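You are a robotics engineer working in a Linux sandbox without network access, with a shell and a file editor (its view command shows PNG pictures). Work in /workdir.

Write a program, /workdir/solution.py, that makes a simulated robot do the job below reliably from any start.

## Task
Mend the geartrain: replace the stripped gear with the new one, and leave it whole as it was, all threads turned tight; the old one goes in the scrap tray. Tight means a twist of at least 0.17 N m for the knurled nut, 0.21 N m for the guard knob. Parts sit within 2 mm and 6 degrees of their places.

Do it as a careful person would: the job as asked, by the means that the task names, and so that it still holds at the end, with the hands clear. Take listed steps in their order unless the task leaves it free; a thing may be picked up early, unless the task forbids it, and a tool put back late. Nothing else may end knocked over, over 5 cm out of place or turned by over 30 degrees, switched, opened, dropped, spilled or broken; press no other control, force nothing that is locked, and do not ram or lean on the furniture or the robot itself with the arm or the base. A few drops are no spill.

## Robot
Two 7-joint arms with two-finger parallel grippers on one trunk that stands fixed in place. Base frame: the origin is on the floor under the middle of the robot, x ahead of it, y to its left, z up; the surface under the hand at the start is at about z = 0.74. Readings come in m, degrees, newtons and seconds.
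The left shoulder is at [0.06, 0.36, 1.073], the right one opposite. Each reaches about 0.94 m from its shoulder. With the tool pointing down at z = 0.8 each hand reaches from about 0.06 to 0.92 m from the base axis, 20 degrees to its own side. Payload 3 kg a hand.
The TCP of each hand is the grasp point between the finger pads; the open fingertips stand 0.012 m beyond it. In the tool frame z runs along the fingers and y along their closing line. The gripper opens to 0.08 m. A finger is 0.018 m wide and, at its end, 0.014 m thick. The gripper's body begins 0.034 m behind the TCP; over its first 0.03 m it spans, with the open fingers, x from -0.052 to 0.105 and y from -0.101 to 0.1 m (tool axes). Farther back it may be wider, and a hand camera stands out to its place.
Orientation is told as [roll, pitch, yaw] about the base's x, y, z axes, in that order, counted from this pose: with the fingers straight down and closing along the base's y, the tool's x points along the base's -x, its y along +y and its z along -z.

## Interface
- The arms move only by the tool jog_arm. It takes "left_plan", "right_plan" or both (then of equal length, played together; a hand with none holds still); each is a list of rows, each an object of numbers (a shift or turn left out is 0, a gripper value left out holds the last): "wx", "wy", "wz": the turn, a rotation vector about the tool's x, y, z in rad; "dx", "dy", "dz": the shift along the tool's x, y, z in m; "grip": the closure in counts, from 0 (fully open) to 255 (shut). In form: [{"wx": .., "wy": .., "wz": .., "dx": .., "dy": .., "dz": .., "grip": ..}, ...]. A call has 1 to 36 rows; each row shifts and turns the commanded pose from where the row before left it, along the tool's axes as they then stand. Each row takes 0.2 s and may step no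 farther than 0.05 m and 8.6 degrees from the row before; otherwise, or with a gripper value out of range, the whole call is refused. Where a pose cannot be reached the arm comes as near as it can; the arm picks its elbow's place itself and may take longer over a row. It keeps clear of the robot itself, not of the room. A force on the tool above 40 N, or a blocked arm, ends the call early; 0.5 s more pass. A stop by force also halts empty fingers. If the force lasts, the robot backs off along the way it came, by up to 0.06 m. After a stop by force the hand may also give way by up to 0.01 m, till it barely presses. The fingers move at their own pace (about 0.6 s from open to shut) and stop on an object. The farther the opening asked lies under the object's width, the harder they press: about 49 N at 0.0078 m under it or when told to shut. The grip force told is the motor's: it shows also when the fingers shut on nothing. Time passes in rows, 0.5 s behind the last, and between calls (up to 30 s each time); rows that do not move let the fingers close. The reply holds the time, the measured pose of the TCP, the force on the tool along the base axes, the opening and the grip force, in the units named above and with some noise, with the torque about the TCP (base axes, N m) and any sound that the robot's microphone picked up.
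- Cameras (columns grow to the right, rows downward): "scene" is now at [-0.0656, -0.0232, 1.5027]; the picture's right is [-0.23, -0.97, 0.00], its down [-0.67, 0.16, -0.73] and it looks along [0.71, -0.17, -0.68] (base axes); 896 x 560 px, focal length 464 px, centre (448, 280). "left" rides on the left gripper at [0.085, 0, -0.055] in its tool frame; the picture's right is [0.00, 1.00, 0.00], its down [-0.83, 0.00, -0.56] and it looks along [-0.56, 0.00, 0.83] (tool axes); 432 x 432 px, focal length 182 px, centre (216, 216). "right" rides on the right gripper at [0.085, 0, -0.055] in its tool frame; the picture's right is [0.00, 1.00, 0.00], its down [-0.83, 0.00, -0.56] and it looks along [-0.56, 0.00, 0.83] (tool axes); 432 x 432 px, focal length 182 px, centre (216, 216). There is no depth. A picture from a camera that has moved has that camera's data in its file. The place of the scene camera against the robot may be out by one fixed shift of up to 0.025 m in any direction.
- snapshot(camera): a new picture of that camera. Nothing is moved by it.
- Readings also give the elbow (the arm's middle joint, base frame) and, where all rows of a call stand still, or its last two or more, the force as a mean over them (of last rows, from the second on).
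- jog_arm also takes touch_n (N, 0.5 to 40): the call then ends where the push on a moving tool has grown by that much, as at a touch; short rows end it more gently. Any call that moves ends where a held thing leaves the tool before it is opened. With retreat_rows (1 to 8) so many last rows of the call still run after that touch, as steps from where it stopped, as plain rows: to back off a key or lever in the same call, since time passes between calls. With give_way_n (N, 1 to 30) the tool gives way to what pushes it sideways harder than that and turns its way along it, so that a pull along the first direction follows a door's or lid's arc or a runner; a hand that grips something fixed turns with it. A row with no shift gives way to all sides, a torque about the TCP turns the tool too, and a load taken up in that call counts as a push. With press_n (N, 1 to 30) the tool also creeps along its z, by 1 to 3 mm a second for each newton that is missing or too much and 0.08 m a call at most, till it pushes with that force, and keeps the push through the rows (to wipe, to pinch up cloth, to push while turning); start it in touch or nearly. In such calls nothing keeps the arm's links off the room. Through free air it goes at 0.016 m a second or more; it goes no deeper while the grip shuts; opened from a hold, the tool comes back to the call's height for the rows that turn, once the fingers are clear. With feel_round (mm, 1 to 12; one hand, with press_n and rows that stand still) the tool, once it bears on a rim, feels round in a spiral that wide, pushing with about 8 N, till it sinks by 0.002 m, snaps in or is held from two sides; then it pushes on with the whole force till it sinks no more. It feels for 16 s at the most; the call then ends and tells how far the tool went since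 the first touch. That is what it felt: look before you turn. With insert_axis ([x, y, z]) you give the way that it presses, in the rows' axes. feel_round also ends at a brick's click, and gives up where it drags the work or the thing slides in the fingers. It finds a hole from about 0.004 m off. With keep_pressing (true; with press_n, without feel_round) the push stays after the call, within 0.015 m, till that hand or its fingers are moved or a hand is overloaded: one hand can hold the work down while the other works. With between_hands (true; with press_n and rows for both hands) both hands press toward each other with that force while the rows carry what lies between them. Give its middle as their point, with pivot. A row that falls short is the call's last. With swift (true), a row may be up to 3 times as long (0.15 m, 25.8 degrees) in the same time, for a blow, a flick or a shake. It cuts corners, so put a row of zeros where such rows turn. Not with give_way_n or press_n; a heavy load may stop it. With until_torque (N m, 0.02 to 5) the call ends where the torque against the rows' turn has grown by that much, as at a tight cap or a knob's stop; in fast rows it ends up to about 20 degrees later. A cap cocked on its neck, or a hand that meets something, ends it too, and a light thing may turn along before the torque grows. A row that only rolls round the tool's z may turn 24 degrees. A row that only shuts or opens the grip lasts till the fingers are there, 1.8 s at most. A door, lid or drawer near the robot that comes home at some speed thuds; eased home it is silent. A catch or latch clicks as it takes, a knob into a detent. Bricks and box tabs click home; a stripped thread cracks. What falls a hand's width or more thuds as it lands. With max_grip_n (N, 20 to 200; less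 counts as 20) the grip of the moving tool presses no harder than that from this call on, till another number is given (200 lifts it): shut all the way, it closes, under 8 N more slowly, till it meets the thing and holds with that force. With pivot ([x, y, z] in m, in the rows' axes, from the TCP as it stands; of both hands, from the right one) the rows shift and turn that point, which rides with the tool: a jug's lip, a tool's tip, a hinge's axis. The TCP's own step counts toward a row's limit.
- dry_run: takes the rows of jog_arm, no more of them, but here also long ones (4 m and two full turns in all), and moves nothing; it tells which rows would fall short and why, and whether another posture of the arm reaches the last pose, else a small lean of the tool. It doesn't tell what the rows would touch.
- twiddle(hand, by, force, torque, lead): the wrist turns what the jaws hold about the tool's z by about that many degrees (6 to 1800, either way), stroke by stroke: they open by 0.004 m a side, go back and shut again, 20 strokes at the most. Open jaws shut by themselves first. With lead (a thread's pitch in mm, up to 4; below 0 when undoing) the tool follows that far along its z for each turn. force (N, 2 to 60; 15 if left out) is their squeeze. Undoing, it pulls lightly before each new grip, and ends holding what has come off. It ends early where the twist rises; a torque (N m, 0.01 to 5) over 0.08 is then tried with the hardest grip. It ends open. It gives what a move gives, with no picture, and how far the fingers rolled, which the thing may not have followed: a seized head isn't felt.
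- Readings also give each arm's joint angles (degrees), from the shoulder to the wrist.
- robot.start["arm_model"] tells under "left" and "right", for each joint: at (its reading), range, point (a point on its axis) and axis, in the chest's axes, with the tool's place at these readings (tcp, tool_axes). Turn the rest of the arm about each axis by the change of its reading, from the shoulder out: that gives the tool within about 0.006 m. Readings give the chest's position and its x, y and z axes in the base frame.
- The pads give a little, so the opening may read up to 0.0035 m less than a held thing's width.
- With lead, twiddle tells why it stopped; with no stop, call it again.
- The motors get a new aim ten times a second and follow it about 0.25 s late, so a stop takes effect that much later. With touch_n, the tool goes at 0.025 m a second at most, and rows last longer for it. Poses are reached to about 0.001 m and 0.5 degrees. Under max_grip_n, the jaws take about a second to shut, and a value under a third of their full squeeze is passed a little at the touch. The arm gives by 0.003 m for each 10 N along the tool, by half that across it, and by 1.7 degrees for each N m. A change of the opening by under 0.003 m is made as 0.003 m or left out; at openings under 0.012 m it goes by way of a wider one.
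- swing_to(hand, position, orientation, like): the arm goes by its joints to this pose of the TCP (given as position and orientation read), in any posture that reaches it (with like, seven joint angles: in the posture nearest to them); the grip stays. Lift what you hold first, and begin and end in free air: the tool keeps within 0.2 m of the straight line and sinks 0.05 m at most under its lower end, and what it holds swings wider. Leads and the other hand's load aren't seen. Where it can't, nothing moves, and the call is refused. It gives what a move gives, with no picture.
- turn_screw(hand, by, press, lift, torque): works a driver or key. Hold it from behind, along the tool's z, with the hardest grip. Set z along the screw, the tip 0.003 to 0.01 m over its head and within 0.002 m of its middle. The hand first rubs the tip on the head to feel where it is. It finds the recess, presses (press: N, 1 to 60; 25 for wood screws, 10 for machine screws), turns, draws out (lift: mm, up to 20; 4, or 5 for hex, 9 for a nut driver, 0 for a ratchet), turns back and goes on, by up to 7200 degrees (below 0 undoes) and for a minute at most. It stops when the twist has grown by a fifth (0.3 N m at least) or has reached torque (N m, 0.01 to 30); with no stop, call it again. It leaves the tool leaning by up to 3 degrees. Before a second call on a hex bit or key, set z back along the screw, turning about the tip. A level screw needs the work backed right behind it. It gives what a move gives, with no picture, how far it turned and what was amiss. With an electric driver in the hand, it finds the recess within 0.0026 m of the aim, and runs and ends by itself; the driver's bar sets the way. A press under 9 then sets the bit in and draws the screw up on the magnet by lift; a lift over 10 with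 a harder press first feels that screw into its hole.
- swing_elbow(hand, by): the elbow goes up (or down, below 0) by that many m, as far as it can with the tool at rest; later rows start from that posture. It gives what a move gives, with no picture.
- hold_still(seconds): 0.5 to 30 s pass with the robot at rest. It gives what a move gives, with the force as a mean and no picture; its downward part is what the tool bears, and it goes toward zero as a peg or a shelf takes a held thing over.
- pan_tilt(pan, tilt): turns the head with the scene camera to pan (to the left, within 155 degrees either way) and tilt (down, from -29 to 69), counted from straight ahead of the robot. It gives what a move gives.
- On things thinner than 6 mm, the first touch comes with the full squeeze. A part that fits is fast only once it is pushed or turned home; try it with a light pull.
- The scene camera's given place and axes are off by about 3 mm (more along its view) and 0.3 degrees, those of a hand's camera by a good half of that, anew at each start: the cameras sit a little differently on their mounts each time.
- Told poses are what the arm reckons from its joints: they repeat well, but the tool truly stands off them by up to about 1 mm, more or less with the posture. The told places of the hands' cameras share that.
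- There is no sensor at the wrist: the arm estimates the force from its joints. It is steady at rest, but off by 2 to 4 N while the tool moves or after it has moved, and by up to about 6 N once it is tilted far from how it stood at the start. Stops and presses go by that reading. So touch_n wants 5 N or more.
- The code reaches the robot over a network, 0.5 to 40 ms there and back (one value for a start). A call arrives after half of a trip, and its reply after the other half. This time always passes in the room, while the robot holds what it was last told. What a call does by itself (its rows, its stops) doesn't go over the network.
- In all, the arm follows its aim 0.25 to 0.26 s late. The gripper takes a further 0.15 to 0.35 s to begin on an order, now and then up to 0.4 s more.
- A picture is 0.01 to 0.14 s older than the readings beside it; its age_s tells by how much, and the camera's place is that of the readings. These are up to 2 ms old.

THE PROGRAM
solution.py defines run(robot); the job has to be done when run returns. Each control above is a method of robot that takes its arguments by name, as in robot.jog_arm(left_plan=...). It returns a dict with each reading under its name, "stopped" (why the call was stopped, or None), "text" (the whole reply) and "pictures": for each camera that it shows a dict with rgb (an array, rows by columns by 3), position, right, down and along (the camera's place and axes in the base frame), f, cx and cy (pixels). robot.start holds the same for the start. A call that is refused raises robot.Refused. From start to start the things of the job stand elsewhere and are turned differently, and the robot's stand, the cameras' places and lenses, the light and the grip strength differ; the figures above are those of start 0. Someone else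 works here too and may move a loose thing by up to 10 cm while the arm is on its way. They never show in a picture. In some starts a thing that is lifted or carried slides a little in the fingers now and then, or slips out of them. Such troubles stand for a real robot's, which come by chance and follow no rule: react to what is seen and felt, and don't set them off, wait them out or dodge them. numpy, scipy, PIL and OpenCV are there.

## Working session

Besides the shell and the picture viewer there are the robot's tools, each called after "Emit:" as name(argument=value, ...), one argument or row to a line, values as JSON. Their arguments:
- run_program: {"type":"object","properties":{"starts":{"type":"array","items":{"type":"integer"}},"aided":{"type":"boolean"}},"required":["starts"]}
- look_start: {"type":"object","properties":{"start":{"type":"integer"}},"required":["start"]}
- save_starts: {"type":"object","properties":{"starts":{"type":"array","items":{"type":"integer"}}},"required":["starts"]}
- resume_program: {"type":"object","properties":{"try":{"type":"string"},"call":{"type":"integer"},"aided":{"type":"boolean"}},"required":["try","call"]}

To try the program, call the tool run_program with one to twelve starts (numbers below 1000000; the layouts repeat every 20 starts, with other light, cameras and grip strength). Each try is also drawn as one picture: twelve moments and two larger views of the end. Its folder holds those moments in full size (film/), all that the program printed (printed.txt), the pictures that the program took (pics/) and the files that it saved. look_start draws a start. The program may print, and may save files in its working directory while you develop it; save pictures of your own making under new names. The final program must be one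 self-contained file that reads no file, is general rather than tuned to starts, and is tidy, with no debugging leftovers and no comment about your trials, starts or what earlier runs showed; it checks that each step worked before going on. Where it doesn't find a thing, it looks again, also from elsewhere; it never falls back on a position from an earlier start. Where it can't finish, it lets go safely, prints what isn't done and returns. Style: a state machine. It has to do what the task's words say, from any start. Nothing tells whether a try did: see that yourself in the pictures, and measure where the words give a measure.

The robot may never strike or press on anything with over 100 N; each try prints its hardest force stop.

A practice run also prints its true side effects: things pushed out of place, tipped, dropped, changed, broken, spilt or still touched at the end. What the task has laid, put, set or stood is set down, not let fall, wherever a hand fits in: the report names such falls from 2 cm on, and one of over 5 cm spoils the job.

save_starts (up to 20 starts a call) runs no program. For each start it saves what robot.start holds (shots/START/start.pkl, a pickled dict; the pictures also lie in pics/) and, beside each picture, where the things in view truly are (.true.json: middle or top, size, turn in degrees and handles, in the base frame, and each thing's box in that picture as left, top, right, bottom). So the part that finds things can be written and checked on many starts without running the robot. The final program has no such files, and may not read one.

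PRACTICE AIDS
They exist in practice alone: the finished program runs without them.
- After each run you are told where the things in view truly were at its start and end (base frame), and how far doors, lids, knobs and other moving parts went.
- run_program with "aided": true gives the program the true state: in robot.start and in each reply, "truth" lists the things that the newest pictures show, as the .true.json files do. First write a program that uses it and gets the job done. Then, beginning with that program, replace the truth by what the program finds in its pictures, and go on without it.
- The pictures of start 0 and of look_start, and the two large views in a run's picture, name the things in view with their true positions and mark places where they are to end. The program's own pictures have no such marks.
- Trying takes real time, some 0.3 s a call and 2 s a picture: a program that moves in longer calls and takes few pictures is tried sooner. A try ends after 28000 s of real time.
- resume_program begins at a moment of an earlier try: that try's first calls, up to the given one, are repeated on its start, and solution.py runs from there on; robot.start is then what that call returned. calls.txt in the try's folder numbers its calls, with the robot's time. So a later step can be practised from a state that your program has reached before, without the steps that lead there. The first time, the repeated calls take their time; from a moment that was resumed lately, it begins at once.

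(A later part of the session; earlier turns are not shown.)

```bash
cd /workdir && cat part2.py
```

```text
def calibrate(sightings, places, z):
    """Camera mount and feature places that best explain sightings (picture, feature number, pixel) on the level z."""
    def misfit(guess):
        mount, lift, features = guess[:6], guess[6], guess[7:].reshape(-1, 2)
        errors = [(View(picture, mount).on_level(pixel, z + lift) - features[k]) / (0.002 * (picture['position'][2] - z))
                  for picture, k, pixel in sightings]
        return np.r_[np.ravel(errors), mount[:3] / 0.003, mount[3:] / 0.004, lift / 0.0003]

    best = optimize.least_squares(misfit, np.r_[np.zeros(7), np.ravel(places)], x_scale=0.001, loss='soft_l1').x
    return best[:6], best[7:].reshape(-1, 2)


# --------------------------------------------------------------------------------------------------- arm

def row(shift=(0, 0, 0), turn=(0, 0, 0)):
    return {key: float(value) for key, value in zip(('dx', 'dy', 'dz', 'wx', 'wy', 'wz'), (*shift, *turn))}


def grip_row(opening):
    return {**row(), 'grip': float(np.clip(255 * (1 - opening / FULL_OPENING), 0, 255))}


def twist_rows(clockwise, per_row=22.5):
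    """Rows that roll the tool and follow the lead of the thread."""
    count = int(np.ceil(abs(clockwise) / per_row))
    return [row((0, 0, THREAD_PITCH * clockwise / 360 / count), (0, 0, np.radians(clockwise) / count))] * count


class Arm:
    """The right arm. Rows start from the commanded pose, so that pose is tracked as the aim."""

    def __init__(self, robot):
        self.robot = robot
        self.reading = robot.start
        self.load_width = None
        self.aim, self.aim_axes = self.position, self.axes
        picture = robot.start['pictures']['right']
        self.camera = np.array([picture['position'] - self.position, *(picture[key] for key in CAMERA_AXES)]) @ self.axes

    @property
    def position(self):
        return np.array(self.reading['right_position'], float)

    @property
    def axes(self):
        return read_axes(self.reading['right_orientation'])

    @property
    def opening(self):
        return self.reading['right_gripper_width']

    @property
    def yaw(self):
        return attitude(self.aim[:2], self.aim_axes)[0]

    @property
    def slant(self):
        return attitude(self.aim[:2], self.aim_axes)[1]

    @property
    def squeezing(self):
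        return self.reading['right_grip_force'] > 5

    def adopt(self, share=1.0):
        """Pull the aim toward the measured pose; right only while nothing loads the hand."""
        turn = Rotation.from_matrix(self.aim_axes.T @ self.axes).as_rotvec()
        self.aim = self.aim + share * (self.position - self.aim)
        self.aim_axes = self.aim_axes @ Rotation.from_rotvec(share ** 2 * turn).as_matrix()

    def note(self, reading):
        self.reading = reading
        if self.load_width and self.opening < max(self.load_width - 0.006, 0.0006):
            self.load_width = None
            self.adopt()
            raise Dropped('it slipped out of the fingers')

    def play(self, rows, **options):
        """Run the rows; tell whether something stopped them."""
        for first in range(0, len(rows), 36):
            plan = rows[first:first + 36]
            reading = self.robot.jog_arm(right_plan=plan, **options)
            for step in plan:
                self.aim = self.aim + self.aim_axes @ [step['dx'], step['dy'], step['dz']]
                self.aim_axes = self.aim_axes @ Rotation.from_rotvec([step['wx'], step['wy'], step['wz']]).as_matrix()
            self.note(reading)
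            if reading['stopped'] or 'feel_round' in options:
                self.adopt()
                return bool(reading['stopped'])
            if 'press_n' in options:
                self.aim[2] = self.position[2]
        return False

    def waypoint(self, xy, z, yaw=None):
        return np.r_[xy, z, self.yaw if yaw is None else yaw, self.slant]

    def rows_through(self, waypoints, step):
        """Rows that lead the aim through waypoints (x, y, z, yaw, roll, pitch) in straight lines."""
        rows, position, axes = [], self.aim, self.aim_axes
        for start, goal in itertools.pairwise([self.waypoint(position[:2], position[2]), *waypoints]):
            count = int(max(distance(start[:3], goal[:3]) / step, distance(start[3:], goal[3:]) / 8)) + 1
            for point in np.linspace(start, goal, count + 1)[1:]:
                turn = Rotation.from_matrix(axes.T @ tool_axes(point[:2], point[3], point[4:])).as_rotvec()
                pieces = int(np.degrees(np.linalg.norm(turn)) / 8.4) + 1
                for _ in range(pieces):
                    rows.append(row((point[:3] - position) @ axes / pieces, turn / pieces))
                    axes = axes @ Rotation.from_rotvec(turn / pieces).as_matrix()
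                position = point[:3]
        return rows

    def follow(self, waypoints, step=0.025, **options):
        """Go through free air."""
        stopped = self.play(self.rows_through(waypoints, step), **options)
        if stopped or distance(self.position, self.aim) > 0.005:
            self.adopt()
            raise Trouble('the hand did not get where it was going')
        self.adopt(0.5)

    def move(self, xy, z, yaw=None, **options):
        self.follow([self.waypoint(xy, z, yaw)], **options)

    def shift(self, xy, z, step=0.004, **options):
        """Go a short way, maybe in touch with something; tell whether that stopped the hand."""
        return self.play(self.rows_through([self.waypoint(xy, z)], step), **options)

    def feel_down(self, z, touch_n=7):
        """Sink till the hand touches, at most to a little under z; tell how far above z it stands."""
        if self.aim[2] > z + 0.012 and self.shift(self.aim[:2], z + 0.008, touch_n=touch_n):
            return self.position[2] - z
        self.shift(self.aim[:2], z - 0.005, step=0.0012, touch_n=touch_n)
        return self.position[2] - z

    def roll_to(self, yaw):
        """Spin the open hand about its own axis."""
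        rows = [{**step, 'dz': 0.0} for step in twist_rows(self.yaw - yaw)] if abs(self.yaw - yaw) > 1 else []
        if self.play(rows):
            raise Trouble('the wrist was stopped')
        self.adopt(0.5)

    def open(self, opening):
        self.load_width = None
        self.play([grip_row(opening)])

    def shut(self):
        self.play([grip_row(0)])

    def comes_along(self, lift):
        """Pull gently at the gripped part; if its thread holds it, give way again."""
        start = self.position[2]
        self.play([row((0, 0, -lift / 2))] * 2 + [row()])
        if self.position[2] - start > 0.4 * lift:
            return True
        self.shift(self.aim[:2], start)
        return False

    def picture(self):
        """A picture from the hand, with the camera placed by the pose of the tool that it rides on."""
        self.note(self.robot.hold_still(seconds=0.5))
        picture = self.robot.snapshot(camera='right')['pictures']['right']
        place, *axes = self.camera @ self.axes.T
        return {**picture, 'position': self.position + place, **dict(zip(CAMERA_AXES, axes))}

    def rest_left_hand(self):
        way = (LEFT_HAND_REST - np.array(self.reading['left_position'])) @ read_axes(self.reading['left_orientation'])
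        count = int(np.linalg.norm(way) / 0.04) + 1
        self.note(self.robot.jog_arm(left_plan=[row(way / count)] * count))


# ------------------------------------------------------------------------------------------------- bench

@dataclass(eq=False)
class Part:
    """A part, its place on the geartrain (home), and where it is now; `foot` counts from the table."""
    name: str
    kind: Kind
    home: np.ndarray
    xy: np.ndarray
    foot: float
    angle: float = 0.0
    mounted: bool = False
    held: bool = False
    rusty: bool = False

    def points(self, table):
        foot = table + self.foot
        if self.kind is GUARD:
            return np.vstack([slab(self.xy, self.angle, GUARD_HALF, foot + GUARD.height),
                              slab(self.xy, self.angle, HANDLE_HALF, foot + HANDLE_TOP)])
        if self.kind is GEAR:
            return np.vstack([disc(self.xy, GEAR.radius, foot + TEETH_TOP), disc(self.xy, GEAR.rim, foot + GEAR.height)])
        return disc(self.xy, self.kind.radius, foot + self.kind.height)

    def pose(self, table):
        axes = Rotation.from_euler('z', self.angle, degrees=True).as_matrix()
        return Pose(np.r_[self.xy, table + self.foot + self.kind.height / 2], axes)

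    def has_colour(self, rgb):
        if self.kind is NUT:
            return yellowness(rgb) > 0.2
        return redness(rgb) > 0.1 and yellowness(rgb) < 0.4 if self.rusty else abs(redness(rgb)) < 0.15 and abs(yellowness(rgb)) < 0.3

    def fits_ring(self, view, xy, z):
        """Whether the ring that shows at xy can be this part's top face."""
        kind = self.kind
        if kind is GEAR and find_teeth(view, xy, z - GEAR.height + TEETH_TOP, TEETH)[1] < (0.12 if self.rusty else 0.25):
            return False
        return self.has_colour(view.colour(xy, np.linspace(kind.bore, kind.rim, 7)[2:5], z))

    def fits_pose(self, views, pose):
        """Whether the body that shows in that pose can be this part: the knobs are black, collar and new gear bright."""
        colour, brightness = body_colour(views, self.kind, pose)
        return self.has_colour(colour) and (self.kind is NUT or self.rusty or (brightness < 0.42) == (self.kind is KNOB))


def inside(xy, centre, angle, half):
    return bool(np.all(abs(np.array([unit(angle), unit(angle + 90)]) @ (xy - centre)) < half))


class Bench:
    """What is known of the table and the things on it."""
    CELL = 0.002

    def __init__(self, knob_places):
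        self.table = TABLE_GUESS
        self.parts = []
        self.shafts = []
        self.tray = None
        self.set_posts(knob_places)
        self.cells = grid(self.centre, 0.45, self.CELL)
        self.bare = np.zeros(self.cells.shape[:2], bool)
        self.seen = np.zeros(self.cells.shape[:2], bool)
        self.clutter = np.empty((0, 3))
        self.strays = np.empty((0, 2))

    def set_posts(self, places):
        self.posts = sorted(places, key=lambda xy: xy[1])
        self.centre = np.mean(self.posts, axis=0)
        self.angle = bearing(self.posts[1] - self.posts[0])
        self.facing = self.angle - 90

    def at(self, left, front):
        return placed((left, front), self.centre, self.angle)

    def local(self, xy):
        """How far a place lies to the left and in front of the geartrain's middle."""
        return np.array([unit(self.angle), unit(self.angle + 90)]) @ (xy - self.centre)

    def index(self, xy):
        """The cells in which places lie."""
        steps = np.round((xy - self.cells[0, 0]) / self.CELL).astype(int).clip(0, len(self.cells) - 1)
        return steps[..., 0], steps[..., 1]

    def by_lane(self, start, goal):
        """Corners of the way for a carried part, which keeps it over bare table as long as can be."""
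        if distance(start, goal) < 0.04:
            return [start, goal]
        return [start, self.at(self.local(start)[0], LANE), self.at(self.local(goal)[0], LANE), goal]

    def add_view(self, view):
        bare, seen = bare_table(view, self.cells, self.table)
        self.bare |= bare
        self.seen |= seen

    def finish_map(self):
        """Keep the one large bare patch, and take what stands behind the geartrain for tall."""
        labels, _ = ndimage.label(ndimage.binary_opening(self.bare, iterations=2))
        self.bare = labels == np.bincount(labels.ravel())[1:].argmax() + 1
        by_gear = np.linalg.norm(self.cells - self.parts[-1].xy, axis=-1) < 0.06
        self.bare = ~large_patches(~self.bare, np.where(by_gear, 1800, 15))
        covered = ~self.bare & ((self.cells - self.centre) @ unit(self.facing) > 0.07)
        for xy, radius in [(self.tray[0], 0.09)] + [(part.xy, 0.05) for part in self.parts]:
            covered &= np.linalg.norm(self.cells - xy, axis=-1) > radius
        tops = np.minimum(2 * self.CELL * ndimage.distance_transform_edt(covered), 0.16)
        self.clutter = np.dstack([self.cells, tops])[::4, ::4][(covered & self.seen)[::4, ::4]]

    def obstacles(self, apart_from=None):
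        """Points on top of everything that the hand could meet, apart from one part."""
        table = self.table
        things = [self.clutter + (0, 0, table), slab(self.centre, self.angle, PLATE_HALF, table + PLATE_TOP)]
        things += [disc(post, 0.008, table + POST_TOP) for post in self.posts]
        for xy, count in self.shafts:
            things.append(disc(xy, NUT.radius, table + SEAT[NUT] + NUT.height))
            things.append(disc(xy, (count + 2) * PITCH_RADIUS_PER_TOOTH, table + SEAT[GEAR] + TEETH_TOP))
        things += [disc(part.home, 0.007, table + SHAFT_TOP) for part in self.parts if part.kind is NUT]
        if not self.shafts:
            things.append(slab(self.centre, self.angle, (0.08, 0.03), table + SEAT[NUT] + NUT.height))
        if self.tray:
            box = slab(*self.tray, TRAY_HALF, table + TRAY_TOP)
            things.append(box[[not inside(point[:2], *self.tray, np.subtract(TRAY_HALF, 0.006)) for point in box]])
        things += [part.points(table) for part in self.parts if not part.held and part is not apart_from]
        return np.vstack(things)

    def highest(self, xy, reach, apart_from):
        """The top of the highest thing within reach of a place."""
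        obstacles = self.obstacles(apart_from)
        return np.max(obstacles[np.linalg.norm(obstacles[:, :2] - xy, axis=1) < reach, 2], initial=self.table)

    def safe_heights(self, places, axes, points):
        """For each place and its tool axes, the lowest height at which points that ride on the tool clear everything."""
        tops, obstacles = np.full(self.bare.shape, self.table + TRAY_TOP), self.obstacles()
        np.maximum.at(tops, self.index(obstacles[:, :2]), obstacles[:, 2])
        tops = ndimage.maximum_filter(tops, 17)
        swept = points @ np.transpose(axes, (0, 2, 1))
        return (tops[self.index(swept[..., :2] + places[:, None])] - swept[..., 2]).max(1) + 0.009

    def turning_place(self, xy):
        """A place at or before xy over which the hand can turn without meeting the tall things behind the geartrain."""
        tall = self.clutter[self.clutter[:, 2] > 0.04, :2]
        while np.any(np.linalg.norm(tall - xy, axis=1) < 0.15):
            xy = xy - 0.01 * unit(self.facing)
        return xy

    def known_middles(self, apart_from):
        """Places at which round things other than the given part stand."""
        middles = [part.pose(self.table).centre for part in self.parts if part.kind is not GUARD and part is not apart_from]
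        shafts = [xy for xy, _ in self.shafts] or [self.at(left, 0) for left in np.arange(-0.07, 0.07, 0.007)]
        return np.array(middles + [np.r_[xy, self.table + z] for xy in shafts + self.posts for z in np.arange(0.024, 0.06, 0.005)])

    def tiles(self, place, apart_from):
        """Middles of the cubes round a place in which the middle of a lost part can lie."""
        return np.array([np.r_[xy, z] for xy in grid(place, 2 * TILE, TILE).reshape(-1, 2)
                         for z in np.arange(self.table + 0.012 + PLATE_TOP * inside(xy, self.centre, self.angle, PLATE_HALF),
                                            self.highest(xy, 0.035, apart_from) + 0.04, TILE)])

    def suspects(self, views, part, near):
        """Places where a lost round part may lie: first what newly covers the table, then the things on it."""
        shown = [bare_table(view, self.cells, self.table) for view in views]
        covered = np.sum([seen for _, seen in shown], axis=0) >= 2
        covered &= self.bare & ~np.any([large_patches(bare, 750) for bare, _ in shown], axis=0)
        loose = [other for other in self.parts if other is not part and not other.mounted]
        covered &= self.room_about([other.points(0) for other in loose] + [slab(*self.tray, TRAY_HALF, 0)]) > 0.008
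        self.strays = self.cells[large_patches(ndimage.binary_opening(covered, np.ones((3, 3))), 20)]
        places, left = [], self.strays
        while len(left):
            first = left[np.linalg.norm(left - near, axis=1).argmin()]
            places.append(left[np.linalg.norm(left - first, axis=1) < 0.05].mean(0))
            left = left[np.linalg.norm(left - places[-1], axis=1) > 0.04]
        things = [self.at(aside, 0) for aside in (-0.09, 0, 0.09)] + [self.tray[0]]
        things += [other.xy + aside * unit(other.angle) for other in loose
                   for aside in ((-0.08, 0, 0.08) if other.kind is GUARD else (0,))]
        ranked = [(distance(xy, near) + 0.12 * (k >= len(places)), xy) for k, xy in enumerate(places + things)]
        return [xy for rank, xy in sorted(ranked, key=lambda pair: pair[0]) if rank < 0.3]

    def room_about(self, things, free=None):
        """For each cell, how far it lies from the points of the things, and from cells that are not free."""
        free = np.ones_like(self.bare) if free is None else free.copy()
        for points in things:
            free[self.index(points[:, :2])] = False
        return ndimage.distance_transform_edt(free) * self.CELL

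    def best_yaw(self, part, xy, z, opening, yaws=None):
        """The yaw that leaves the hand most room with its TCP at xy, z, and that room."""
        obstacles = self.obstacles(part)
        reach = np.linalg.norm(obstacles[:, :2] - xy, axis=1)
        obstacles = np.minimum(obstacles[(reach > part.kind.radius + 0.001) & (reach < 0.16)], (np.inf, np.inf, z + 0.06))
        low, high = wrist_range(xy)
        yaws = [yaw for yaw in (np.arange(-180, 240, 5.0) if yaws is None else yaws) if low <= yaw <= high]
        rooms = [min(0.012, clearance(obstacles, np.r_[xy, z], tool_axes(xy, yaw), opening)) if len(obstacles) else 0.012
                 for yaw in yaws]
        return max(zip(yaws, rooms), key=lambda pair: pair[1] - 2e-5 * abs(pair[0] - self.facing - 10))

    def free_spots(self, part, near, taken, margin):
        """Places with that much bare table round the part, from which it can be picked up again: (xy, yaw), nearest first."""
        loose = [other.points(0) for other in self.parts if not other.held and not other.mounted and other is not part]
        room = self.room_about(loose + [slab(*self.tray, TRAY_HALF, 0), self.strays, *taken], self.bare)
        line = np.linspace(-0.088, 0.088, 9) if part.kind is GUARD else np.zeros(1)
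        spots = [self.at(left, front) for left in np.arange(-0.32, 0.25, 0.01) for front in np.arange(0.09, 0.26, 0.005)]
        for spot in sorted(spots, key=lambda xy: distance(xy, near) + 0.2 * (self.local(xy)[1] < LANE + 0.05)):
            if room[self.index(spot + np.outer(line, unit(self.angle)))].min() > margin and not lean_at(spot):
                yaws = [self.angle] if part.kind is GUARD else None
                yaw, gap = self.best_yaw(part, spot, self.table + part.kind.hold, part.kind.width + 0.022, yaws)
                if gap > 0.006:
                    yield spot, yaw

    def free_spot(self, part, near, taken=()):
        for spot in self.free_spots(part, near, taken, 0.039):
            return spot
        raise GiveUp(f'there is no free place for the {part.name}')

    def columns(self, xy, apart_from):
        """The obstacles round xy, with points down their sides, for a hand that comes at a slant."""
        tops = self.obstacles(apart_from)
        reach = np.linalg.norm(tops[:, :2] - xy, axis=1)
        points = np.vstack([tops[reach < 0.25]] + [tops[reach < 0.08] - depth * UP for depth in np.arange(0.012, 0.1, 0.012)])
        return points[points[:, 2] > self.table]

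    def in_reach(self, position, axes, strain):
        """Whether the arm can take the pose without leaning toward what stands behind the geartrain."""
        wrist = position - WRIST_LENGTH * axes[:, 2]
        return (wrist_strain(position[:2], axes) <= strain and distance(wrist, (*SHOULDER, SHOULDER_HEIGHT)) < REACH + 0.01
                and self.local(wrist[:2])[1] > min(-0.08, self.local(position[:2])[1] - 0.01))

    def plan_grip(self, part, pose, failed):
        """A grip (position, axes, width) that clears the things round the part and lets it be stood up best."""
        obstacles = np.vstack([self.columns(pose.centre[:2], part), pose.points(part.kind)])
        choices = []
        for middle, line, width, skew in grips(part.kind, pose, self.facing):
            down = frames_about(line, -UP)[:, 0]
            for pitch in range(-35, 56, 5):
                axes = np.c_[np.cross(line, down), line, down] @ Rotation.from_euler('y', pitch, degrees=True).as_matrix()
                ways = self.in_reach(middle, axes, 35) and releases(part.kind, pose.seen_from(middle - 0.006 * axes[:, 2], axes))
                if not ways:
                    continue
                cost = ways[0][0] + 0.15 * abs(pitch) + 30 * abs(line[2]) + 0.3 * wrist_strain(middle[:2], axes)
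                cost += 300 * max(0.0, skew - 0.08) + 25 * sum(np.trace(axes.T @ other) > 2.9 for other in failed)
                lowest = self.table + 0.001 + depth_below(hand_points(width + GRIP_ROOM), axes)
                for aside, back in itertools.product((0, -0.004, 0.004), (0, 0.004, 0.007, 0.0098)):
                    position = middle + axes @ (aside, 0, -back)
                    if position[2] > lowest:
                        choices.append((cost + 1500 * abs(aside) + 1e5 * back ** 2, position, axes, width))
        best, best_cost = None, np.inf
        for cost, position, axes, width in sorted(choices, key=lambda choice: choice[0]):
            if cost > best_cost:
                break
            room = clearance(obstacles, position, axes, width + GRIP_ROOM, width + 0.002)
            cost += 8000 * max(0.0, 0.005 - room)
            if room > -0.002 and cost < best_cost:
                best, best_cost = (position, axes, width), cost
        if best is None:
            raise GiveUp(f'the {part.name} lies where the fingers cannot get at it')
        return best

    def plan_release(self, part, held, near, taken):
        """Position and axes with which to let go of a part that lies in the hand as `held`."""
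        for (_, slant, height), margin in itertools.product(releases(part.kind, held), (0.065, 0.039)):
            for spot, _ in itertools.islice(self.free_spots(part, near, taken, margin), 0, 60, 6):
                obstacles, choices = self.columns(spot, part), []
                for yaw in self.angle + np.arange(-180, 180, 15):
                    axes = tool_axes(spot, yaw, slant)
                    position = np.r_[spot - (axes @ held.centre)[:2], self.table + height]
                    in_line = part.kind is not GUARD or abs((axes @ held.axes)[:2, 0] @ unit(self.facing)) < 0.14
                    if in_line and self.in_reach(position, axes, 0):
                        choices.append((clearance(obstacles, position, axes, FULL_OPENING), position, axes))
                room, position, axes = max(choices, key=lambda choice: choice[0], default=(0, None, None))
                if room > 0.008:
                    return position, axes
        raise GiveUp(f'there is no room to stand the {part.name} up')
```

```bash
cd /workdir && sed -n 1,380p part3.py
```

```text
# ----------------------------------------------------------------------------------------- state machine

class State(Enum):
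    SURVEY = auto()
    MAP = auto()
    MEASURE = auto()
    NEXT = auto()
    IDENTIFY = auto()
    FETCH = auto()
    SEARCH = auto()
    SEIZE = auto()
    STAND = auto()
    UNSCREW = auto()
    PICK = auto()
    PARK = auto()
    SCRAP = auto()
    FIT = auto()
    TIGHTEN = auto()
    RECOVER = auto()
    INSPECT = auto()
    DONE = auto()


ERRANDS = [('right knob', State.PARK), ('left knob', State.PARK), ('guard', State.PARK), ('nut', State.PARK),
           ('collar', State.PARK), ('stripped gear', State.SCRAP), ('new gear', State.FIT), ('collar', State.FIT),
           ('nut', State.FIT), ('guard', State.FIT), ('right knob', State.FIT), ('left knob', State.FIT)]
MOST_TROUBLES = 10
SURE_SCORE, LEAST_SCORE = 0.5, 0.33
TIGHT_TORQUE = 0.33


class Job:
    """Each state is a method that does one step, checks it, and names the next state."""

    def __init__(self, robot):
        self.robot = robot
        self.arm = Arm(robot)
        self.mount, self.white = np.zeros(6), np.ones(3)
        self.bench = None
        self.errands = list(ERRANDS)
        self.part = None
        self.troubles = 0
        self.blocked_spots = []
        self.guard_spot = None
        self.mesh_angle = 0.0
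        self.in_hand = None
        self.offset, self.turn = np.zeros(3), 0.0
        self.turned = 0.0
        self.pose, self.grasp, self.askew = None, None, False
        self.failed_grips, self.false_places = [], []

    def run(self):
        state = State.SURVEY
        try:
            while state is not State.DONE:
                try:
                    state = getattr(self, state.name.lower())()
                except (Trouble, self.robot.Refused) as trouble:
                    state = self.after(trouble, state)
        except GiveUp as reason:
            self.stand_down()
            left = ', '.join(f'{goal.name.lower()} the {name}' for name, goal in self.errands)
            print(f'Stopped, because {reason}. Not done: {left or "the last check"}.')
        else:
            print('The geartrain is mended and the stripped gear is in the scrap tray.')

    def after(self, trouble, state):
        """The state to go on with after a trouble."""
        subject = f'the {self.part.name}' if self.part else 'the geartrain'
        print(f'{state.name.capitalize()} {subject}: {trouble}.')
        if isinstance(trouble, Dropped):
            self.part.held, self.part.xy, self.part.foot = False, self.arm.position[:2], 0.0
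        self.count_trouble()
        return State.RECOVER if self.part else state

    def count_trouble(self):
        self.troubles += 1
        if self.troubles > MOST_TROUBLES:
            raise GiveUp('the trouble does not end')

    # -- looking and moving

    def named(self, name):
        return next((part for part in self.bench.parts if part.name == name), None)

    def look(self, rows=ROWS_ABOVE_FINGERS):
        return View(self.arm.picture(), self.mount, self.white, rows)

    def top(self, part, foot=None):
        return self.bench.table + (part.foot if foot is None else foot) + part.kind.height

    def grip_height(self, part, foot=None):
        return self.bench.table + (part.foot if foot is None else foot) + part.kind.hold

    def travel(self, xy, yaw, z=0.0, slant=UPRIGHT):
        """Go over the things on the table to xy, no higher than need be, and end at z or the lowest safe height."""
        arm, bench = self.arm, self.bench
        loaded = bool(self.part and self.part.held)
        corners = np.array(bench.by_lane(arm.aim[:2], xy) if loaded else [arm.aim[:2], xy])
        lengths = np.r_[0, np.linalg.norm(np.diff(corners, axis=0), axis=1).cumsum()]
        first, last = np.r_[arm.yaw, arm.slant], np.r_[yaw, slant]
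        count = int(max(lengths[-1] / 0.015, distance(first, last) / 7.5)) + 2
        places = np.column_stack([np.interp(np.linspace(0, lengths[-1], count), lengths, axis) for axis in corners.T])
        turns = np.linspace(first, last, count)
        points = np.vstack([hand_points(arm.opening)] + ([self.grasp.points(self.part.kind)] if loaded else []))
        safe = bench.safe_heights(places, [tool_axes(place, turn[0], turn[1:]) for place, turn in zip(places, turns)], points)
        heights = np.maximum(ndimage.maximum_filter1d(safe, 3), 0 if loaded else np.linspace(arm.aim[2], z, count))
        heights = (heights - 0.012 * abs(np.subtract.outer(np.arange(count), np.arange(count)))).max(axis=1)
        heights[0] = max(heights[0], arm.aim[2])
        arm.follow([*np.c_[places, heights, turns], np.r_[xy, max(z, safe[-1]), last]])

    def look_over(self, xy, height, turn=0.0):
        self.travel(xy, np.clip(self.bench.facing + turn, *wrist_range(xy)), self.bench.table + height)
        return self.look()

    def look_round(self, xy, height, count):
        """Views of a place from all the sides that the wrist allows."""
        bench = self.bench
        place = bench.turning_place(xy)
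        yaws = np.linspace(*wrist_range(place), count)
        return [self.look_over(place - 0.02 * unit(yaw), height + distance(place, xy), yaw - bench.facing)
                for yaw in (yaws if self.arm.yaw < yaws.mean() else yaws[::-1])]

    def ring_near(self, view, kind, xy, z, reach=0.008, least=0.3):
        rings = find_rings(view, kind, xy, z, reach, least)
        return fit_ring(view, kind, rings[0][1], z) if rings else None

    def spot_part(self, view, part, reach):
        """The best sighting (score, xy) of an upright, loose part within reach of where it was, or None."""
        z = self.top(part)
        others = [view.on_level(view.pixel(np.r_[other.xy, self.top(other)]), z)
                  for other in self.bench.parts if other is not part and other.kind is not GUARD]
        for score, xy in find_rings(view, part.kind, part.xy, z, reach):
            if all(distance(other, xy) > 0.008 for other in others) and part.fits_ring(view, xy, z):
                return score, fit_ring(view, part.kind, xy, z)
        return None

    def sight(self, part):
        """Look at the loose part under the hand and note exactly where it is; tell whether it shows."""
        if part.kind is GUARD:
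            found = fit_guard(self.look(), part.xy, part.angle, self.top(part))
            if found:
                part.xy, part.angle = found[:2]
            return bool(found)
        view = self.look(ROWS_ABOVE_PALM)
        found = self.spot_part(view, part, 0.02)
        if found:
            part.xy = found[1]
            if part.kind is GEAR:
                part.angle = find_teeth(view, part.xy, self.bench.table + part.foot + TEETH_TOP, TEETH)[0]
        return bool(found)

    def likely_places(self, near):
        """Look down on the table round `near`, note what has been moved there, and tell where the lost part may be."""
        bench, part, guard = self.bench, self.part, self.named('guard')
        views = self.look_round(near, 0.21, 3)
        for view in views:
            self.note_tray(view, near)
        if part is guard:
            return [middle for middle, _ in yellow_patches(views, near, bench.table + 0.03)]
        for view in views:
            found = not guard.mounted and find_box(view, yellowness, 0.2, GUARD_HALF, near, self.top(guard), 0.006)
            if found:
                guard.xy, guard.angle = found
        return bench.suspects(views, part, near)

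    def examine(self, place):
        """Look closely at a place; give the poses in which the lost part seems to lie there."""
        bench, part = self.bench, self.part
        if part.kind is GUARD:
            views, z = self.look_round(place, 0.19, 4), bench.table + 0.03
            return [find_guard_pose(views, np.r_[middle, z], angle) for middle, angle in yellow_patches(views, place, z)[:1]]
        views = self.look_round(place, max(0.075, bench.highest(place, 0.06, part) - bench.table + 0.055), 4)
        known = np.vstack([bench.known_middles(part), *self.false_places])
        poses = find_round_poses(views, part.kind, bench.tiles(place, part), known, bench.table)
        return [pose for pose in poses if part.fits_pose(views, pose)]

    def find_part(self):
        """The pose of the lost part: a sure one at once, a doubtful one only when its surroundings show no better."""
        def merit(pose):
            return pose.score + 0.06 * pose.flat - 0.15 * distance(pose.centre[:2], part.xy)

        bench, part = self.bench, self.part
        left, front = bench.local(part.xy)
        areas = [bench.at(left, np.clip(front, 0.03, 0.16))] + [bench.at(aside, 0.08) for aside in (-0.36, -0.18, 0, 0.18)]
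        examined, poses = [], []
        for area in sorted(areas, key=lambda xy: distance(xy, areas[0])):
            for place in self.likely_places(area):
                if all(distance(place, other) > 0.025 for other in examined):
                    examined.append(place)
                    poses = sorted(poses + self.examine(place), key=merit, reverse=True)
                    if poses and merit(poses[0]) > SURE_SCORE:
                        return poses[0]
            if poses and merit(poses[0]) > LEAST_SCORE:
                return poses[0]
        raise GiveUp(f'the {part.name} is nowhere to be seen')

    def viewpoints(self, near):
        """Places and hand turns to look from: first round `near`, then all along the table."""
        bench = self.bench
        left, front = bench.local(near)
        close = [(bench.at(left + aside, max(front, -0.02)), turn) for aside, turn in ((0, 0), (-0.09, 50), (0.09, -40))]
        far = [(bench.at(aside, ahead), 0) for ahead in (0.1, -0.02) for aside in (-0.38, -0.19, 0, 0.17)]
        return close + sorted(far, key=lambda viewpoint: distance(viewpoint[0], near))

    def find_tray(self, near):
        for xy, turn in self.viewpoints(near):
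            if self.note_tray(self.look_over(xy - 0.03 * unit(bearing(xy - SHOULDER)), 0.2, turn), near):
                return
        raise GiveUp('the scrap tray is nowhere to be seen')

    def note_tray(self, view, near):
        tray = find_box(view, redness, 0.65, TRAY_HALF, near, self.bench.table + TRAY_TOP, 0.009)
        self.bench.tray = tray or self.bench.tray
        return bool(tray)

    # -- holding a part

    def seen_in_hand(self):
        """How the held part shows in the hand, as lengths that change when it slides; None if it does not show."""
        arm, part = self.arm, self.part
        view = self.look(ROWS_ABOVE_FINGERS if part.kind is GUARD else ROWS_ABOVE_PALM)
        expected = arm.position + arm.axes @ (0, 0, part.kind.hold - part.kind.height)
        if part.kind is GUARD:
            found = fit_guard(view, expected[:2], arm.yaw, expected[2])
            return found and np.array([(found[0] - expected[:2]) @ unit(arm.yaw), found[2]])
        xy = self.ring_near(view, part.kind, expected[:2], expected[2], 0.014, least=0.2)
        return None if xy is None else np.array([(xy - expected[:2]) @ unit(arm.yaw), 0.0])

    def take_hold(self):
        """Note that the part is in the hand, and how it sits there."""
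        arm, part = self.arm, self.part
        arm.load_width = arm.opening
        part.held, part.mounted, self.askew = True, False, False
        self.grasp = part.pose(self.bench.table).seen_from(arm.position, arm.axes)
        self.offset = np.r_[(part.xy - arm.position[:2]) @ unit(arm.yaw), 0, 0]
        self.turn = wrap(part.angle - arm.yaw, 180)

    def check_hold(self):
        now = self.seen_in_hand()
        if self.in_hand is not None and (self.troubles < 3 if now is None else abs(now - self.in_hand).max() > 0.002):
            raise Trouble('it slid in the fingers')

    def let_go(self, xy, foot, wider=0.012):
        arm, part = self.arm, self.part
        arm.open(part.kind.width + wider)
        arm.adopt()
        part.held, part.xy, part.foot, part.angle = False, xy, foot, arm.yaw + self.turn
        arm.move(arm.aim[:2], arm.aim[2] + 0.03, step=0.01)

    def centre_on(self, part):
        """Bring the open fingers back round a part on its thread."""
        if distance(self.arm.aim, np.r_[part.home, self.grip_height(part)]) > 0.0007:
            self.arm.shift(part.home, self.grip_height(part))

    def finish_errand(self):
        self.errands.pop(0)
        self.part, self.troubles = None, 0
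        self.failed_grips, self.false_places = [], []
        return State.NEXT

    # -- states

    def survey(self):
        """Find the geartrain: roughly with the head, then by its two knobs with the hand."""
        arm = self.arm
        arm.rest_left_hand()
        for pan in (None, 0, -30, 25):
            if pan is not None:
                self.robot.pan_tilt(pan=pan, tilt=45)
            scene = View(self.robot.snapshot(camera='scene')['pictures']['scene'])
            scene.white = balanced(scene, (0.65, -0.1), 0.2, TABLE_GUESS)
            for guess in geartrain_guesses(scene, TABLE_GUESS):
                for back, aside in ((0.09, 0.0), (0.04, -0.06)):
                    arm.move(guess - (back, -aside), TABLE_GUESS + 0.26, 0, step=0.04)
                    view = self.look()
                    z = TABLE_GUESS + SEAT[KNOB] + KNOB.height
                    rings = find_rings(view, KNOB, guess, z, 0.16, least=0.35)
                    pairs = [(a[0] + b[0], a[1], b[1]) for k, a in enumerate(rings) for b in rings[:k]
                             if abs(distance(a[1], b[1]) - 2 * POST_OFFSET) < 0.01]
                    if pairs:
                        self.bench = Bench(max(pairs, key=lambda pair: pair[0])[1:])
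                        self.white = balanced(view, self.bench.at(0, 0.1), 0.2, TABLE_GUESS)
                        return State.MAP
        raise GiveUp('the geartrain is nowhere to be seen')

    def map(self):
        """Find the tray, the new gear and the free parts of the table."""
        bench = self.bench
        bench.parts = [Part(name, KNOB, post, post, SEAT[KNOB], mounted=True)
                       for name, post in zip(('right knob', 'left knob'), bench.posts)]
        bench.parts.append(Part('guard', GUARD, bench.centre, bench.centre, SEAT[GUARD], bench.angle, mounted=True))
        gear = Part('new gear', GEAR, None, bench.centre, 0.0)
        sightings = []
        for left, front in ((0, 0.09), (0.17, 0.07), (-0.2, 0.07), (-0.36, 0.03), (-0.17, -0.02), (0.15, -0.02)):
            gear.xy = bench.at(left, front)
            view = self.look_over(gear.xy, 0.25)
            bench.add_view(view)
            self.note_tray(view, gear.xy)
            sightings += filter(None, [self.spot_part(view, gear, 0.22)])
            if left < 0 and sightings:
                break
        if not sightings:
            raise GiveUp('the new gear is nowhere to be seen')
        _, gear.xy = max(sightings, key=lambda sighting: sighting[0])
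        bench.parts.append(gear)
        if not bench.tray:
            self.find_tray(bench.at(0.25, 0))
        bench.finish_map()
        return State.MEASURE

    def measure(self):
        """Feel the height of the table; fix the posts and the camera's mount from views of the knobs."""
        arm, bench = self.arm, self.bench
        right, left, guard = bench.parts[:3]
        spot, yaw = bench.free_spot(right, bench.at(0.08, 0.1))
        self.travel(spot, yaw)
        arm.open(0.02)
        touches = []
        while len(touches) < 2 or abs(touches[-1] - touches[-2]) > 0.001:
            if len(touches) == 5:
                raise Trouble('the table could not be felt')
            arm.feel_down(min(touches, default=TABLE_GUESS + FINGER_TIP) - 0.001, touch_n=6)
            touches.append(arm.position[2])
            arm.move(spot, arm.aim[2] + 0.005)
        bench.table = np.mean(touches[-2:]) - FINGER_TIP
        arm.move(spot, bench.table + 0.06)
        arm.open(0.06)

        z, sightings = self.top(right), []
        for number, knob in ((1, left), (0, right)):
            low, high = wrist_range(knob.xy)
            close = self.grip_height(knob) + 0.03
            poses = [(knob.xy + 0.02 * unit(bench.facing), bench.facing, close + 0.07)]
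            poses += [(knob.xy, yaw, close) for yaw in (high, (low + high) / 2, low)]
            for xy, yaw, height in poses:
                self.travel(xy, yaw, height)
                view = self.look(ROWS_ABOVE_PALM)
                found = self.ring_near(view, KNOB, knob.xy, z, 0.018)
                if found is not None:
                    sightings.append((view.picture, number, view.pixel(np.r_[found, z])))
        if len(sightings) < 6:
            raise Trouble('the knobs did not show well')
        self.mount, posts = calibrate(sightings, bench.posts, z)
        bench.set_posts(posts)
        for part, home in zip((right, left, guard), (*bench.posts, bench.centre)):
            part.home = part.xy = home
        guard.angle = bench.angle
        self.guard_spot = bench.free_spot(guard, bench.at(0, PARKING_ROW))[0]
        return State.NEXT

    def next(self):
        if not self.errands:
            return State.INSPECT
        self.part = self.named(self.errands[0][0])
        return State.FETCH if self.part else State.IDENTIFY

    def identify(self):
        """With the guard off, find the shafts, and which of them bears the rusty, stripped gear."""
        bench = self.bench
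        z = bench.table + SEAT[NUT] + NUT.height
        view = self.look_over(bench.centre + 0.01 * self.troubles * unit(bench.facing), 0.14)
        nuts = [fit_ring(view, NUT, xy, z) for _, xy in find_rings(view, NUT, bench.centre, z, 0.08, least=0.35)
                if abs(bench.local(xy)[1]) < 0.005]
        rust = [redness(view.colour(xy, (0.017, 0.019), bench.table + SEAT[GEAR] + TEETH_TOP)) for xy in nuts]
        if len(nuts) != 3 or max(rust) < 0.12:
            raise Trouble('the stripped gear did not show')
        rough = nuts.pop(int(np.argmax(rust)))
        sightings = []
        low, high = wrist_range(rough)
        for yaw in (low + 180, low + 90, low):
            self.travel(rough, yaw, z + 0.032)
            sightings.append(self.ring_near(self.look(ROWS_ABOVE_PALM), NUT, rough, z, 0.004))
        shaft = np.mean([xy for xy in sightings if xy is not None] or [rough], axis=0)
        bench.shafts = [(xy, 2 * round((distance(xy, rough) / PITCH_RADIUS_PER_TOOTH - TEETH) / 2)) for xy in nuts]
        bench.parts += [Part(name, kind, shaft, shaft, SEAT[kind], mounted=True, rusty=kind is GEAR)
                        for name, kind in (('nut', NUT), ('collar', COLLAR), ('stripped gear', GEAR))]
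        self.named('new gear').home = shaft
```

```bash
cd /workdir && sed -n 381,730p part3.py
```

```text
        return State.NEXT

    def fetch(self):
        part = self.part
        if part.kind is GEAR and not part.rusty:
            self.read_mesh()
        return State.UNSCREW if part.mounted and part.kind in (NUT, KNOB) else State.PICK

    def read_mesh(self):
        """Work out from the teeth of the two neighbours how the new gear has to be turned."""
        bench, home = self.bench, self.part.home
        view = self.look_over(home + 0.03 * unit(bench.facing), 0.12)
        wave = 0
        for xy, count in bench.shafts:
            tooth, plain = find_teeth(view, xy, bench.table + SEAT[GEAR] + TEETH_TOP, count)
            toward = bearing(xy - home)
            wave += plain * np.exp(1j * np.radians(180 - (tooth - toward - 180) * count + toward * TEETH))
        self.mesh_angle = np.degrees(np.angle(wave)) / TEETH

    def search(self):
        """Find a part that is not where it was, and choose how to take it from where it lies."""
        bench, part = self.bench, self.part
        kind = part.kind
        self.arm.open(FULL_OPENING)
        self.pose = pose = self.find_part()
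        part.xy, part.angle = pose.centre[:2], bearing(pose.axes[:, 0])
        part.foot = pose.centre[2] - kind.height / 2 - bench.table
        bench.strays = bench.strays[np.linalg.norm(bench.strays - part.xy, axis=1) > kind.radius + 0.025]
        if part.rusty and part.foot < TRAY_TOP - 0.003 and inside(part.xy, *bench.tray, np.subtract(TRAY_HALF, 0.015)):
            return self.finish_errand()
        if pose.tilt < 12 and self.troubles % 4 != 3:
            play = 0.007 if kind is GUARD else 0.003
            if kind not in (NUT, KNOB) and distance(part.xy, part.home) < 0.004 and abs(part.foot - SEAT[kind]) < play:
                part.xy, part.foot, part.angle, part.mounted = part.home, SEAT[kind], bench.angle, True
                return State.FETCH
            if abs(part.foot) < play:
                part.foot = 0.0
                if self.pick_yaw(part)[1] > 0.002:
                    return State.PICK
        return State.SEIZE

    def seize(self):
        """Take a part that lies askew or in a tight corner, with the hand slanted as need be."""
        arm, part = self.arm, self.part
        position, axes, width = self.bench.plan_grip(part, self.pose, self.failed_grips)
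        self.failed_grips.append(axes)
        start = position - 0.025 * axes[:, 2]
        yaw, slant = attitude(position[:2], axes)
        arm.open(width + GRIP_ROOM)
        self.travel(start[:2], yaw, self.pose.points(part.kind)[:, 2].max() + 0.04, slant)
        arm.move(start[:2], start[2], step=0.005, touch_n=12)
        arm.shift(position[:2], position[2], step=0.003, touch_n=9)
        if distance(arm.position, position) > 0.004:
            raise Trouble('the fingers do not get round it')
        arm.shut()
        if not (0.001 if part.kind is GUARD else 0.005) < arm.opening < width + 0.005:
            self.false_places += [self.pose.centre] * (self.pose.score < SURE_SCORE)
            raise Trouble('the fingers did not close on it')
        self.grasp, arm.load_width = self.pose.seen_from(arm.position, arm.axes), arm.opening
        if arm.shift(arm.aim[:2], arm.aim[2] + 0.025, touch_n=15):
            raise Trouble('it is caught')
        part.held = self.askew = True
        self.failed_grips.pop()
        return State.STAND

    def stand(self):
        """Set the seized part down on a roomy place, as upright as the hand allows, to be looked at anew."""
        arm, bench, part = self.arm, self.bench, self.part
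        near = bench.at(bench.local(arm.aim[:2])[0], LANE + 0.06)
        position, axes = bench.plan_release(part, self.grasp, near, self.blocked_spots)
        spot, (yaw, slant) = position[:2], attitude(position[:2], axes)
        self.blocked_spots.append(disc(spot, 0.001, 0))
        self.travel(spot, yaw, slant=slant)
        self.blocked_spots.pop()
        for _ in range(3):
            if arm.feel_down(position[2] + 0.002, touch_n=9) < 0.003:
                break
        arm.open(arm.opening + 0.016)
        arm.adopt()
        part.held, part.xy, part.foot = False, spot, 0.0
        arm.move(spot, arm.aim[2] + 0.06, step=0.01)
        self.count_trouble()
        return State.SEARCH

    def unscrew(self):
        arm, part = self.arm, self.part
        low, high = wrist_range(part.home)
        opening, thread_end = part.kind.width + 0.011, SEAT[part.kind] + THREAD_LENGTH
        self.travel(part.home, low, self.grip_height(part) + 0.03)
        arm.open(opening)
        arm.move(part.home, self.grip_height(part), step=0.005, touch_n=15)
        for _ in range(16):
            arm.play([grip_row(0)] + twist_rows(low - high))
            if abs(arm.opening - part.kind.width) > 0.003:
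                raise Trouble('it is not between the fingers')
            part.foot = min(thread_end, part.foot + (high - low) / 360 * THREAD_PITCH)
            if part.foot > thread_end - THREAD_PITCH and arm.comes_along(0.0036):
                arm.adopt()
                self.take_hold()
                return self.lift_off(0.008)
            arm.open(opening)
            arm.roll_to(low)
            self.centre_on(part)
        raise Trouble('it does not come off its thread')

    def pick_opening(self, part):
        return part.kind.width + (0.012 if part.mounted else 0.022)

    def pick_yaw(self, part):
        """The yaw with which to take an upright part, and the room that it leaves the hand."""
        yaws = wrap(part.angle, 180) + np.array([-180, 0, 180]) if part.kind is GUARD else None
        return self.bench.best_yaw(part, part.xy, self.grip_height(part), self.pick_opening(part), yaws)

    def pick(self):
        """Take a part that is not screwed on; a loose one is watched until the fingers are just above it."""
        arm, part = self.arm, self.part
        kind, z = part.kind, self.grip_height(part)
        arm.open(self.pick_opening(part))
        self.travel(part.xy, self.pick_yaw(part)[0], z + 0.05)
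        if not part.mounted:
            for _ in range(5):
                before = part.xy
                if not self.sight(part):
                    raise Trouble('it is not where it was')
                yaw, room = self.pick_yaw(part)
                if room <= 0:
                    raise Trouble('there is no room for the upright hand')
                if distance(before, part.xy) > 0.004 or abs(yaw - arm.yaw) > 20:
                    self.travel(part.xy, yaw, z + 0.05)
                elif arm.aim[2] > z + 0.035 or distance(before, part.xy) > 0.0015:
                    arm.move(part.xy, z + 0.028, yaw, step=0.005, touch_n=12)
                else:
                    break
            else:
                raise Trouble('it does not keep still')
        arm.move(part.xy, z, step=0.005, touch_n=12)
        arm.shut()
        if abs(arm.opening - kind.width) > 0.0018:
            raise Trouble('the fingers did not close on it')
        rise = {GEAR: 0.028, COLLAR: 0.022, GUARD: 0.019}[kind] if part.mounted else 0.006
        self.take_hold()
        return self.lift_off(rise)

    def lift_off(self, rise):
        """Draw the gripped part straight up, and go on to what the errand wants done with it."""
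        arm = self.arm
        self.in_hand = self.seen_in_hand()
        if arm.shift(arm.aim[:2], arm.aim[2] + rise):
            raise Trouble('it is caught')
        return self.errands[0][1]

    def park(self):
        """Set the held part down on a free place."""
        arm, bench, part = self.arm, self.bench, self.part
        taken = list(self.blocked_spots)
        if part.kind is not GUARD and self.named('guard').mounted:
            taken.append(slab(self.guard_spot, bench.angle, GUARD_HALF, 0))
        near = self.guard_spot if part.kind is GUARD else bench.at(bench.local(arm.aim[:2])[0], PARKING_ROW)
        spot, yaw = bench.free_spot(part, near, taken)
        self.travel(spot, yaw)
        z = self.grip_height(part, 0.0)
        gap = arm.feel_down(z)
        if gap > 0.003:
            gap = arm.feel_down(z)
        if gap > (0.012 if self.troubles else 0.004):
            self.blocked_spots.append(disc(spot, 0.015, 0))
            raise Trouble('something lies where it was to be set down')
        self.let_go(spot, 0.0, wider=0.022)
        if not self.sight(part):
            raise Trouble('it is not where it was set down')
        return self.finish_errand() if self.errands[0][1] is State.PARK else State.FETCH

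    def scrap(self):
        """Set the stripped gear down in the tray."""
        arm, bench, part = self.arm, self.bench, self.part
        for _ in range(3):
            centre, angle = bench.tray
            choices = []
            for nudge in ((0, 0), (-1, 0), (1, 0), (0, -0.6), (0, 0.6)):
                xy = placed(0.012 * np.array(nudge), centre, angle) - GEAR.hold * lean_at(centre) * unit(bearing(centre - SHOULDER))
                z = self.grip_height(part, TRAY_FLOOR) + GEAR.radius * np.sin(lean_at(xy))
                yaw, room = bench.best_yaw(part, xy, z, GEAR.width + 0.01)
                choices.append((min(room, 0.006) - 0.001 * any(nudge), xy, z, yaw))
            _, xy, z, yaw = max(choices, key=lambda choice: choice[0])
            self.travel(xy, yaw, bench.table + 0.12)
            if not self.note_tray(self.look(), centre):
                self.find_tray(centre)
                self.travel(xy, yaw)
            if distance(bench.tray[0], centre) < 0.008:
                break
        else:
            raise Trouble('the tray does not keep still')
        if arm.feel_down(z) > 0.004 and arm.feel_down(z) > 0.008:
            raise Trouble('it did not reach the floor of the tray')
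        self.let_go(bench.tray[0], TRAY_FLOOR, wider=0.01)
        if not self.is_scrapped():
            raise Trouble('it does not show in the tray')
        return self.finish_errand()

    def is_scrapped(self):
        bench, gear = self.bench, self.named('stripped gear')
        for height, turn in ((0.13, 20), (0.17, -20), (0.15, 60)):
            view = self.look_over(bench.tray[0], height, turn)
            self.note_tray(view, bench.tray[0])
            found = self.ring_near(view, GEAR, bench.tray[0], self.top(gear, TRAY_FLOOR), 0.04)
            if found is not None and inside(found, *bench.tray, np.subtract(TRAY_HALF, 0.02)):
                gear.xy = found
                return True
        return False

    def fit(self):
        """Lower the held part onto its shaft or posts."""
        arm, bench, part = self.arm, self.bench, self.part
        kind = part.kind
        threaded = kind in (NUT, KNOB)
        z = self.grip_height(part, SEAT[kind] + THREAD_LENGTH * threaded)
        if threaded:
            yaw = wrist_range(part.home)[1]
        elif kind is GUARD:
            yaw = bench.angle
        else:
            yaws = self.mesh_angle - self.turn + np.arange(-20, 21) * 360 / TEETH if kind is GEAR else None
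            yaw = bench.best_yaw(part, part.home, z, kind.width + 0.012, yaws)[0]
        xy = part.home - self.offset[0] * unit(yaw)
        tip = POST_TOP if kind in (GUARD, KNOB) else SHAFT_TOP
        self.travel(xy, yaw)
        arm.move(xy, self.grip_height(part, tip + 0.007))
        self.check_hold()
        for _ in range(4):
            gap = arm.feel_down(z)
            if gap > 0.0013 and kind is GEAR and gap < TEETH_TOP + 0.003:
                arm.play(self.rocking_rows(), press_n=5)
            elif gap > 0.0013:
                arm.play([row()] * 2, press_n=9, feel_round=4)
            if arm.position[2] - z < 0.003:
                break
        else:
            raise Trouble('it does not go down to its seat')
        if threaded:
            return self.start_thread()
        self.let_go(part.home, SEAT[kind])
        part.mounted = True
        return self.finish_errand()

    @staticmethod
    def rocking_rows():
        rock = row(turn=(0, 0, np.radians(2)))
        back = row(turn=(0, 0, np.radians(-2)))
        return [rock] * 4 + [back] * 8 + [rock] * 4

    def start_thread(self):
        """Turn the part under light pressure until a pull shows that the thread holds it."""
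        arm, part = self.arm, self.part
        low, high = wrist_range(part.home)
        for _ in range(3):
            arm.play([{**step, 'dz': 0.0} for step in twist_rows(arm.yaw - low)], press_n=6)
            if not arm.comes_along(0.004):
                arm.open(part.kind.width + 0.011)
                arm.adopt()
                part.held, part.mounted, part.xy, part.foot = False, True, part.home, SEAT[part.kind] + THREAD_LENGTH
                self.turned = high - low
                return State.TIGHTEN
            arm.move(part.home - self.offset[0] * unit(high), arm.aim[2] + 0.004, high)
            arm.feel_down(self.grip_height(part, SEAT[part.kind] + THREAD_LENGTH))
            arm.play([row()] * 2, press_n=9, feel_round=4)
        raise Trouble('its thread does not take')

    def tighten(self):
        """Run the part down its thread stroke by stroke, until it stands a firm twist."""
        arm, part = self.arm, self.part
        kind = part.kind
        low, high = wrist_range(part.home)
        whole = 360 * THREAD_LENGTH / THREAD_PITCH
        while True:
            if self.turned > whole + 900:
                raise Trouble('it does not get tight')
            arm.open(kind.width + 0.011)
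            arm.roll_to(high)
            part.foot = SEAT[kind] + THREAD_LENGTH * max(0.0, 1 - self.turned / whole)
            self.centre_on(part)
            rows = twist_rows(high - low - 30)
            if self.turned < whole - 700:
                arm.play([grip_row(0)] + twist_rows(high - low))
                self.turned += high - arm.yaw
                continue
            arm.shut()
            stopped = arm.play(rows, until_torque=TIGHT_TORQUE)
            self.turned += max(high - arm.yaw, 45)
            if stopped and self.stands_twist():
                break
        self.let_go(part.home, SEAT[kind])
        if not self.sits_home(part):
            raise Trouble('it is tight, but not down on its seat')
        return self.finish_errand()

    def stands_twist(self):
        """Whether two slow twists in a row, each from a fresh grip, reach the torque at once."""
        arm, part = self.arm, self.part
        for _ in range(2):
            arm.open(part.kind.width + 0.011)
            arm.adopt()
            arm.shut()
            if not arm.play([row(turn=(0, 0, np.radians(2.5)))] * 8, until_torque=TIGHT_TORQUE):
                return False
        return True

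    def sits_home(self, part):
        found = self.ring_near(self.look(ROWS_ABOVE_PALM), part.kind, part.home, self.top(part, SEAT[part.kind]))
        return found is not None and distance(found, part.home) < 0.002

    def recover(self):
        """Get the hand free after a trouble, and take the errand up from where the part now is."""
        arm, part = self.arm, self.part
        arm.adopt()
        if arm.squeezing and not part.held:
            arm.open(arm.opening + 0.012)
        arm.shift(arm.aim[:2], arm.aim[2] + 0.025)
        if part.held:
            return State.STAND if self.askew else State.PARK
        return State.FETCH if part.mounted else State.SEARCH

    def inspect(self):
        """Look over the finished work, and take the hand away."""
        bench = self.bench
        view = self.look_over(bench.centre, 0.19)
        for knob in bench.parts[:2]:
            if self.ring_near(view, KNOB, knob.home, self.top(knob), 0.003) is None:
                raise Trouble(f'the {knob.name} does not show in its place')
        self.arm.move(bench.at(0, 0.12), bench.table + 0.27)
        return State.DONE

    def stand_down(self):
        """Set down what the hand holds, and lift the hand clear."""
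        arm = self.arm
        try:
            arm.adopt()
            if self.part and self.part.held:
                arm.feel_down(self.grip_height(self.part, 0.0))
            arm.open(arm.opening + 0.012)
            arm.shift(arm.aim[:2], max(arm.aim[2], TABLE_GUESS + 0.2), step=0.015)
        except (Trouble, self.robot.Refused) as trouble:
            print(f'While standing down: {trouble}.')


def run(robot):
    Job(robot).run()
```

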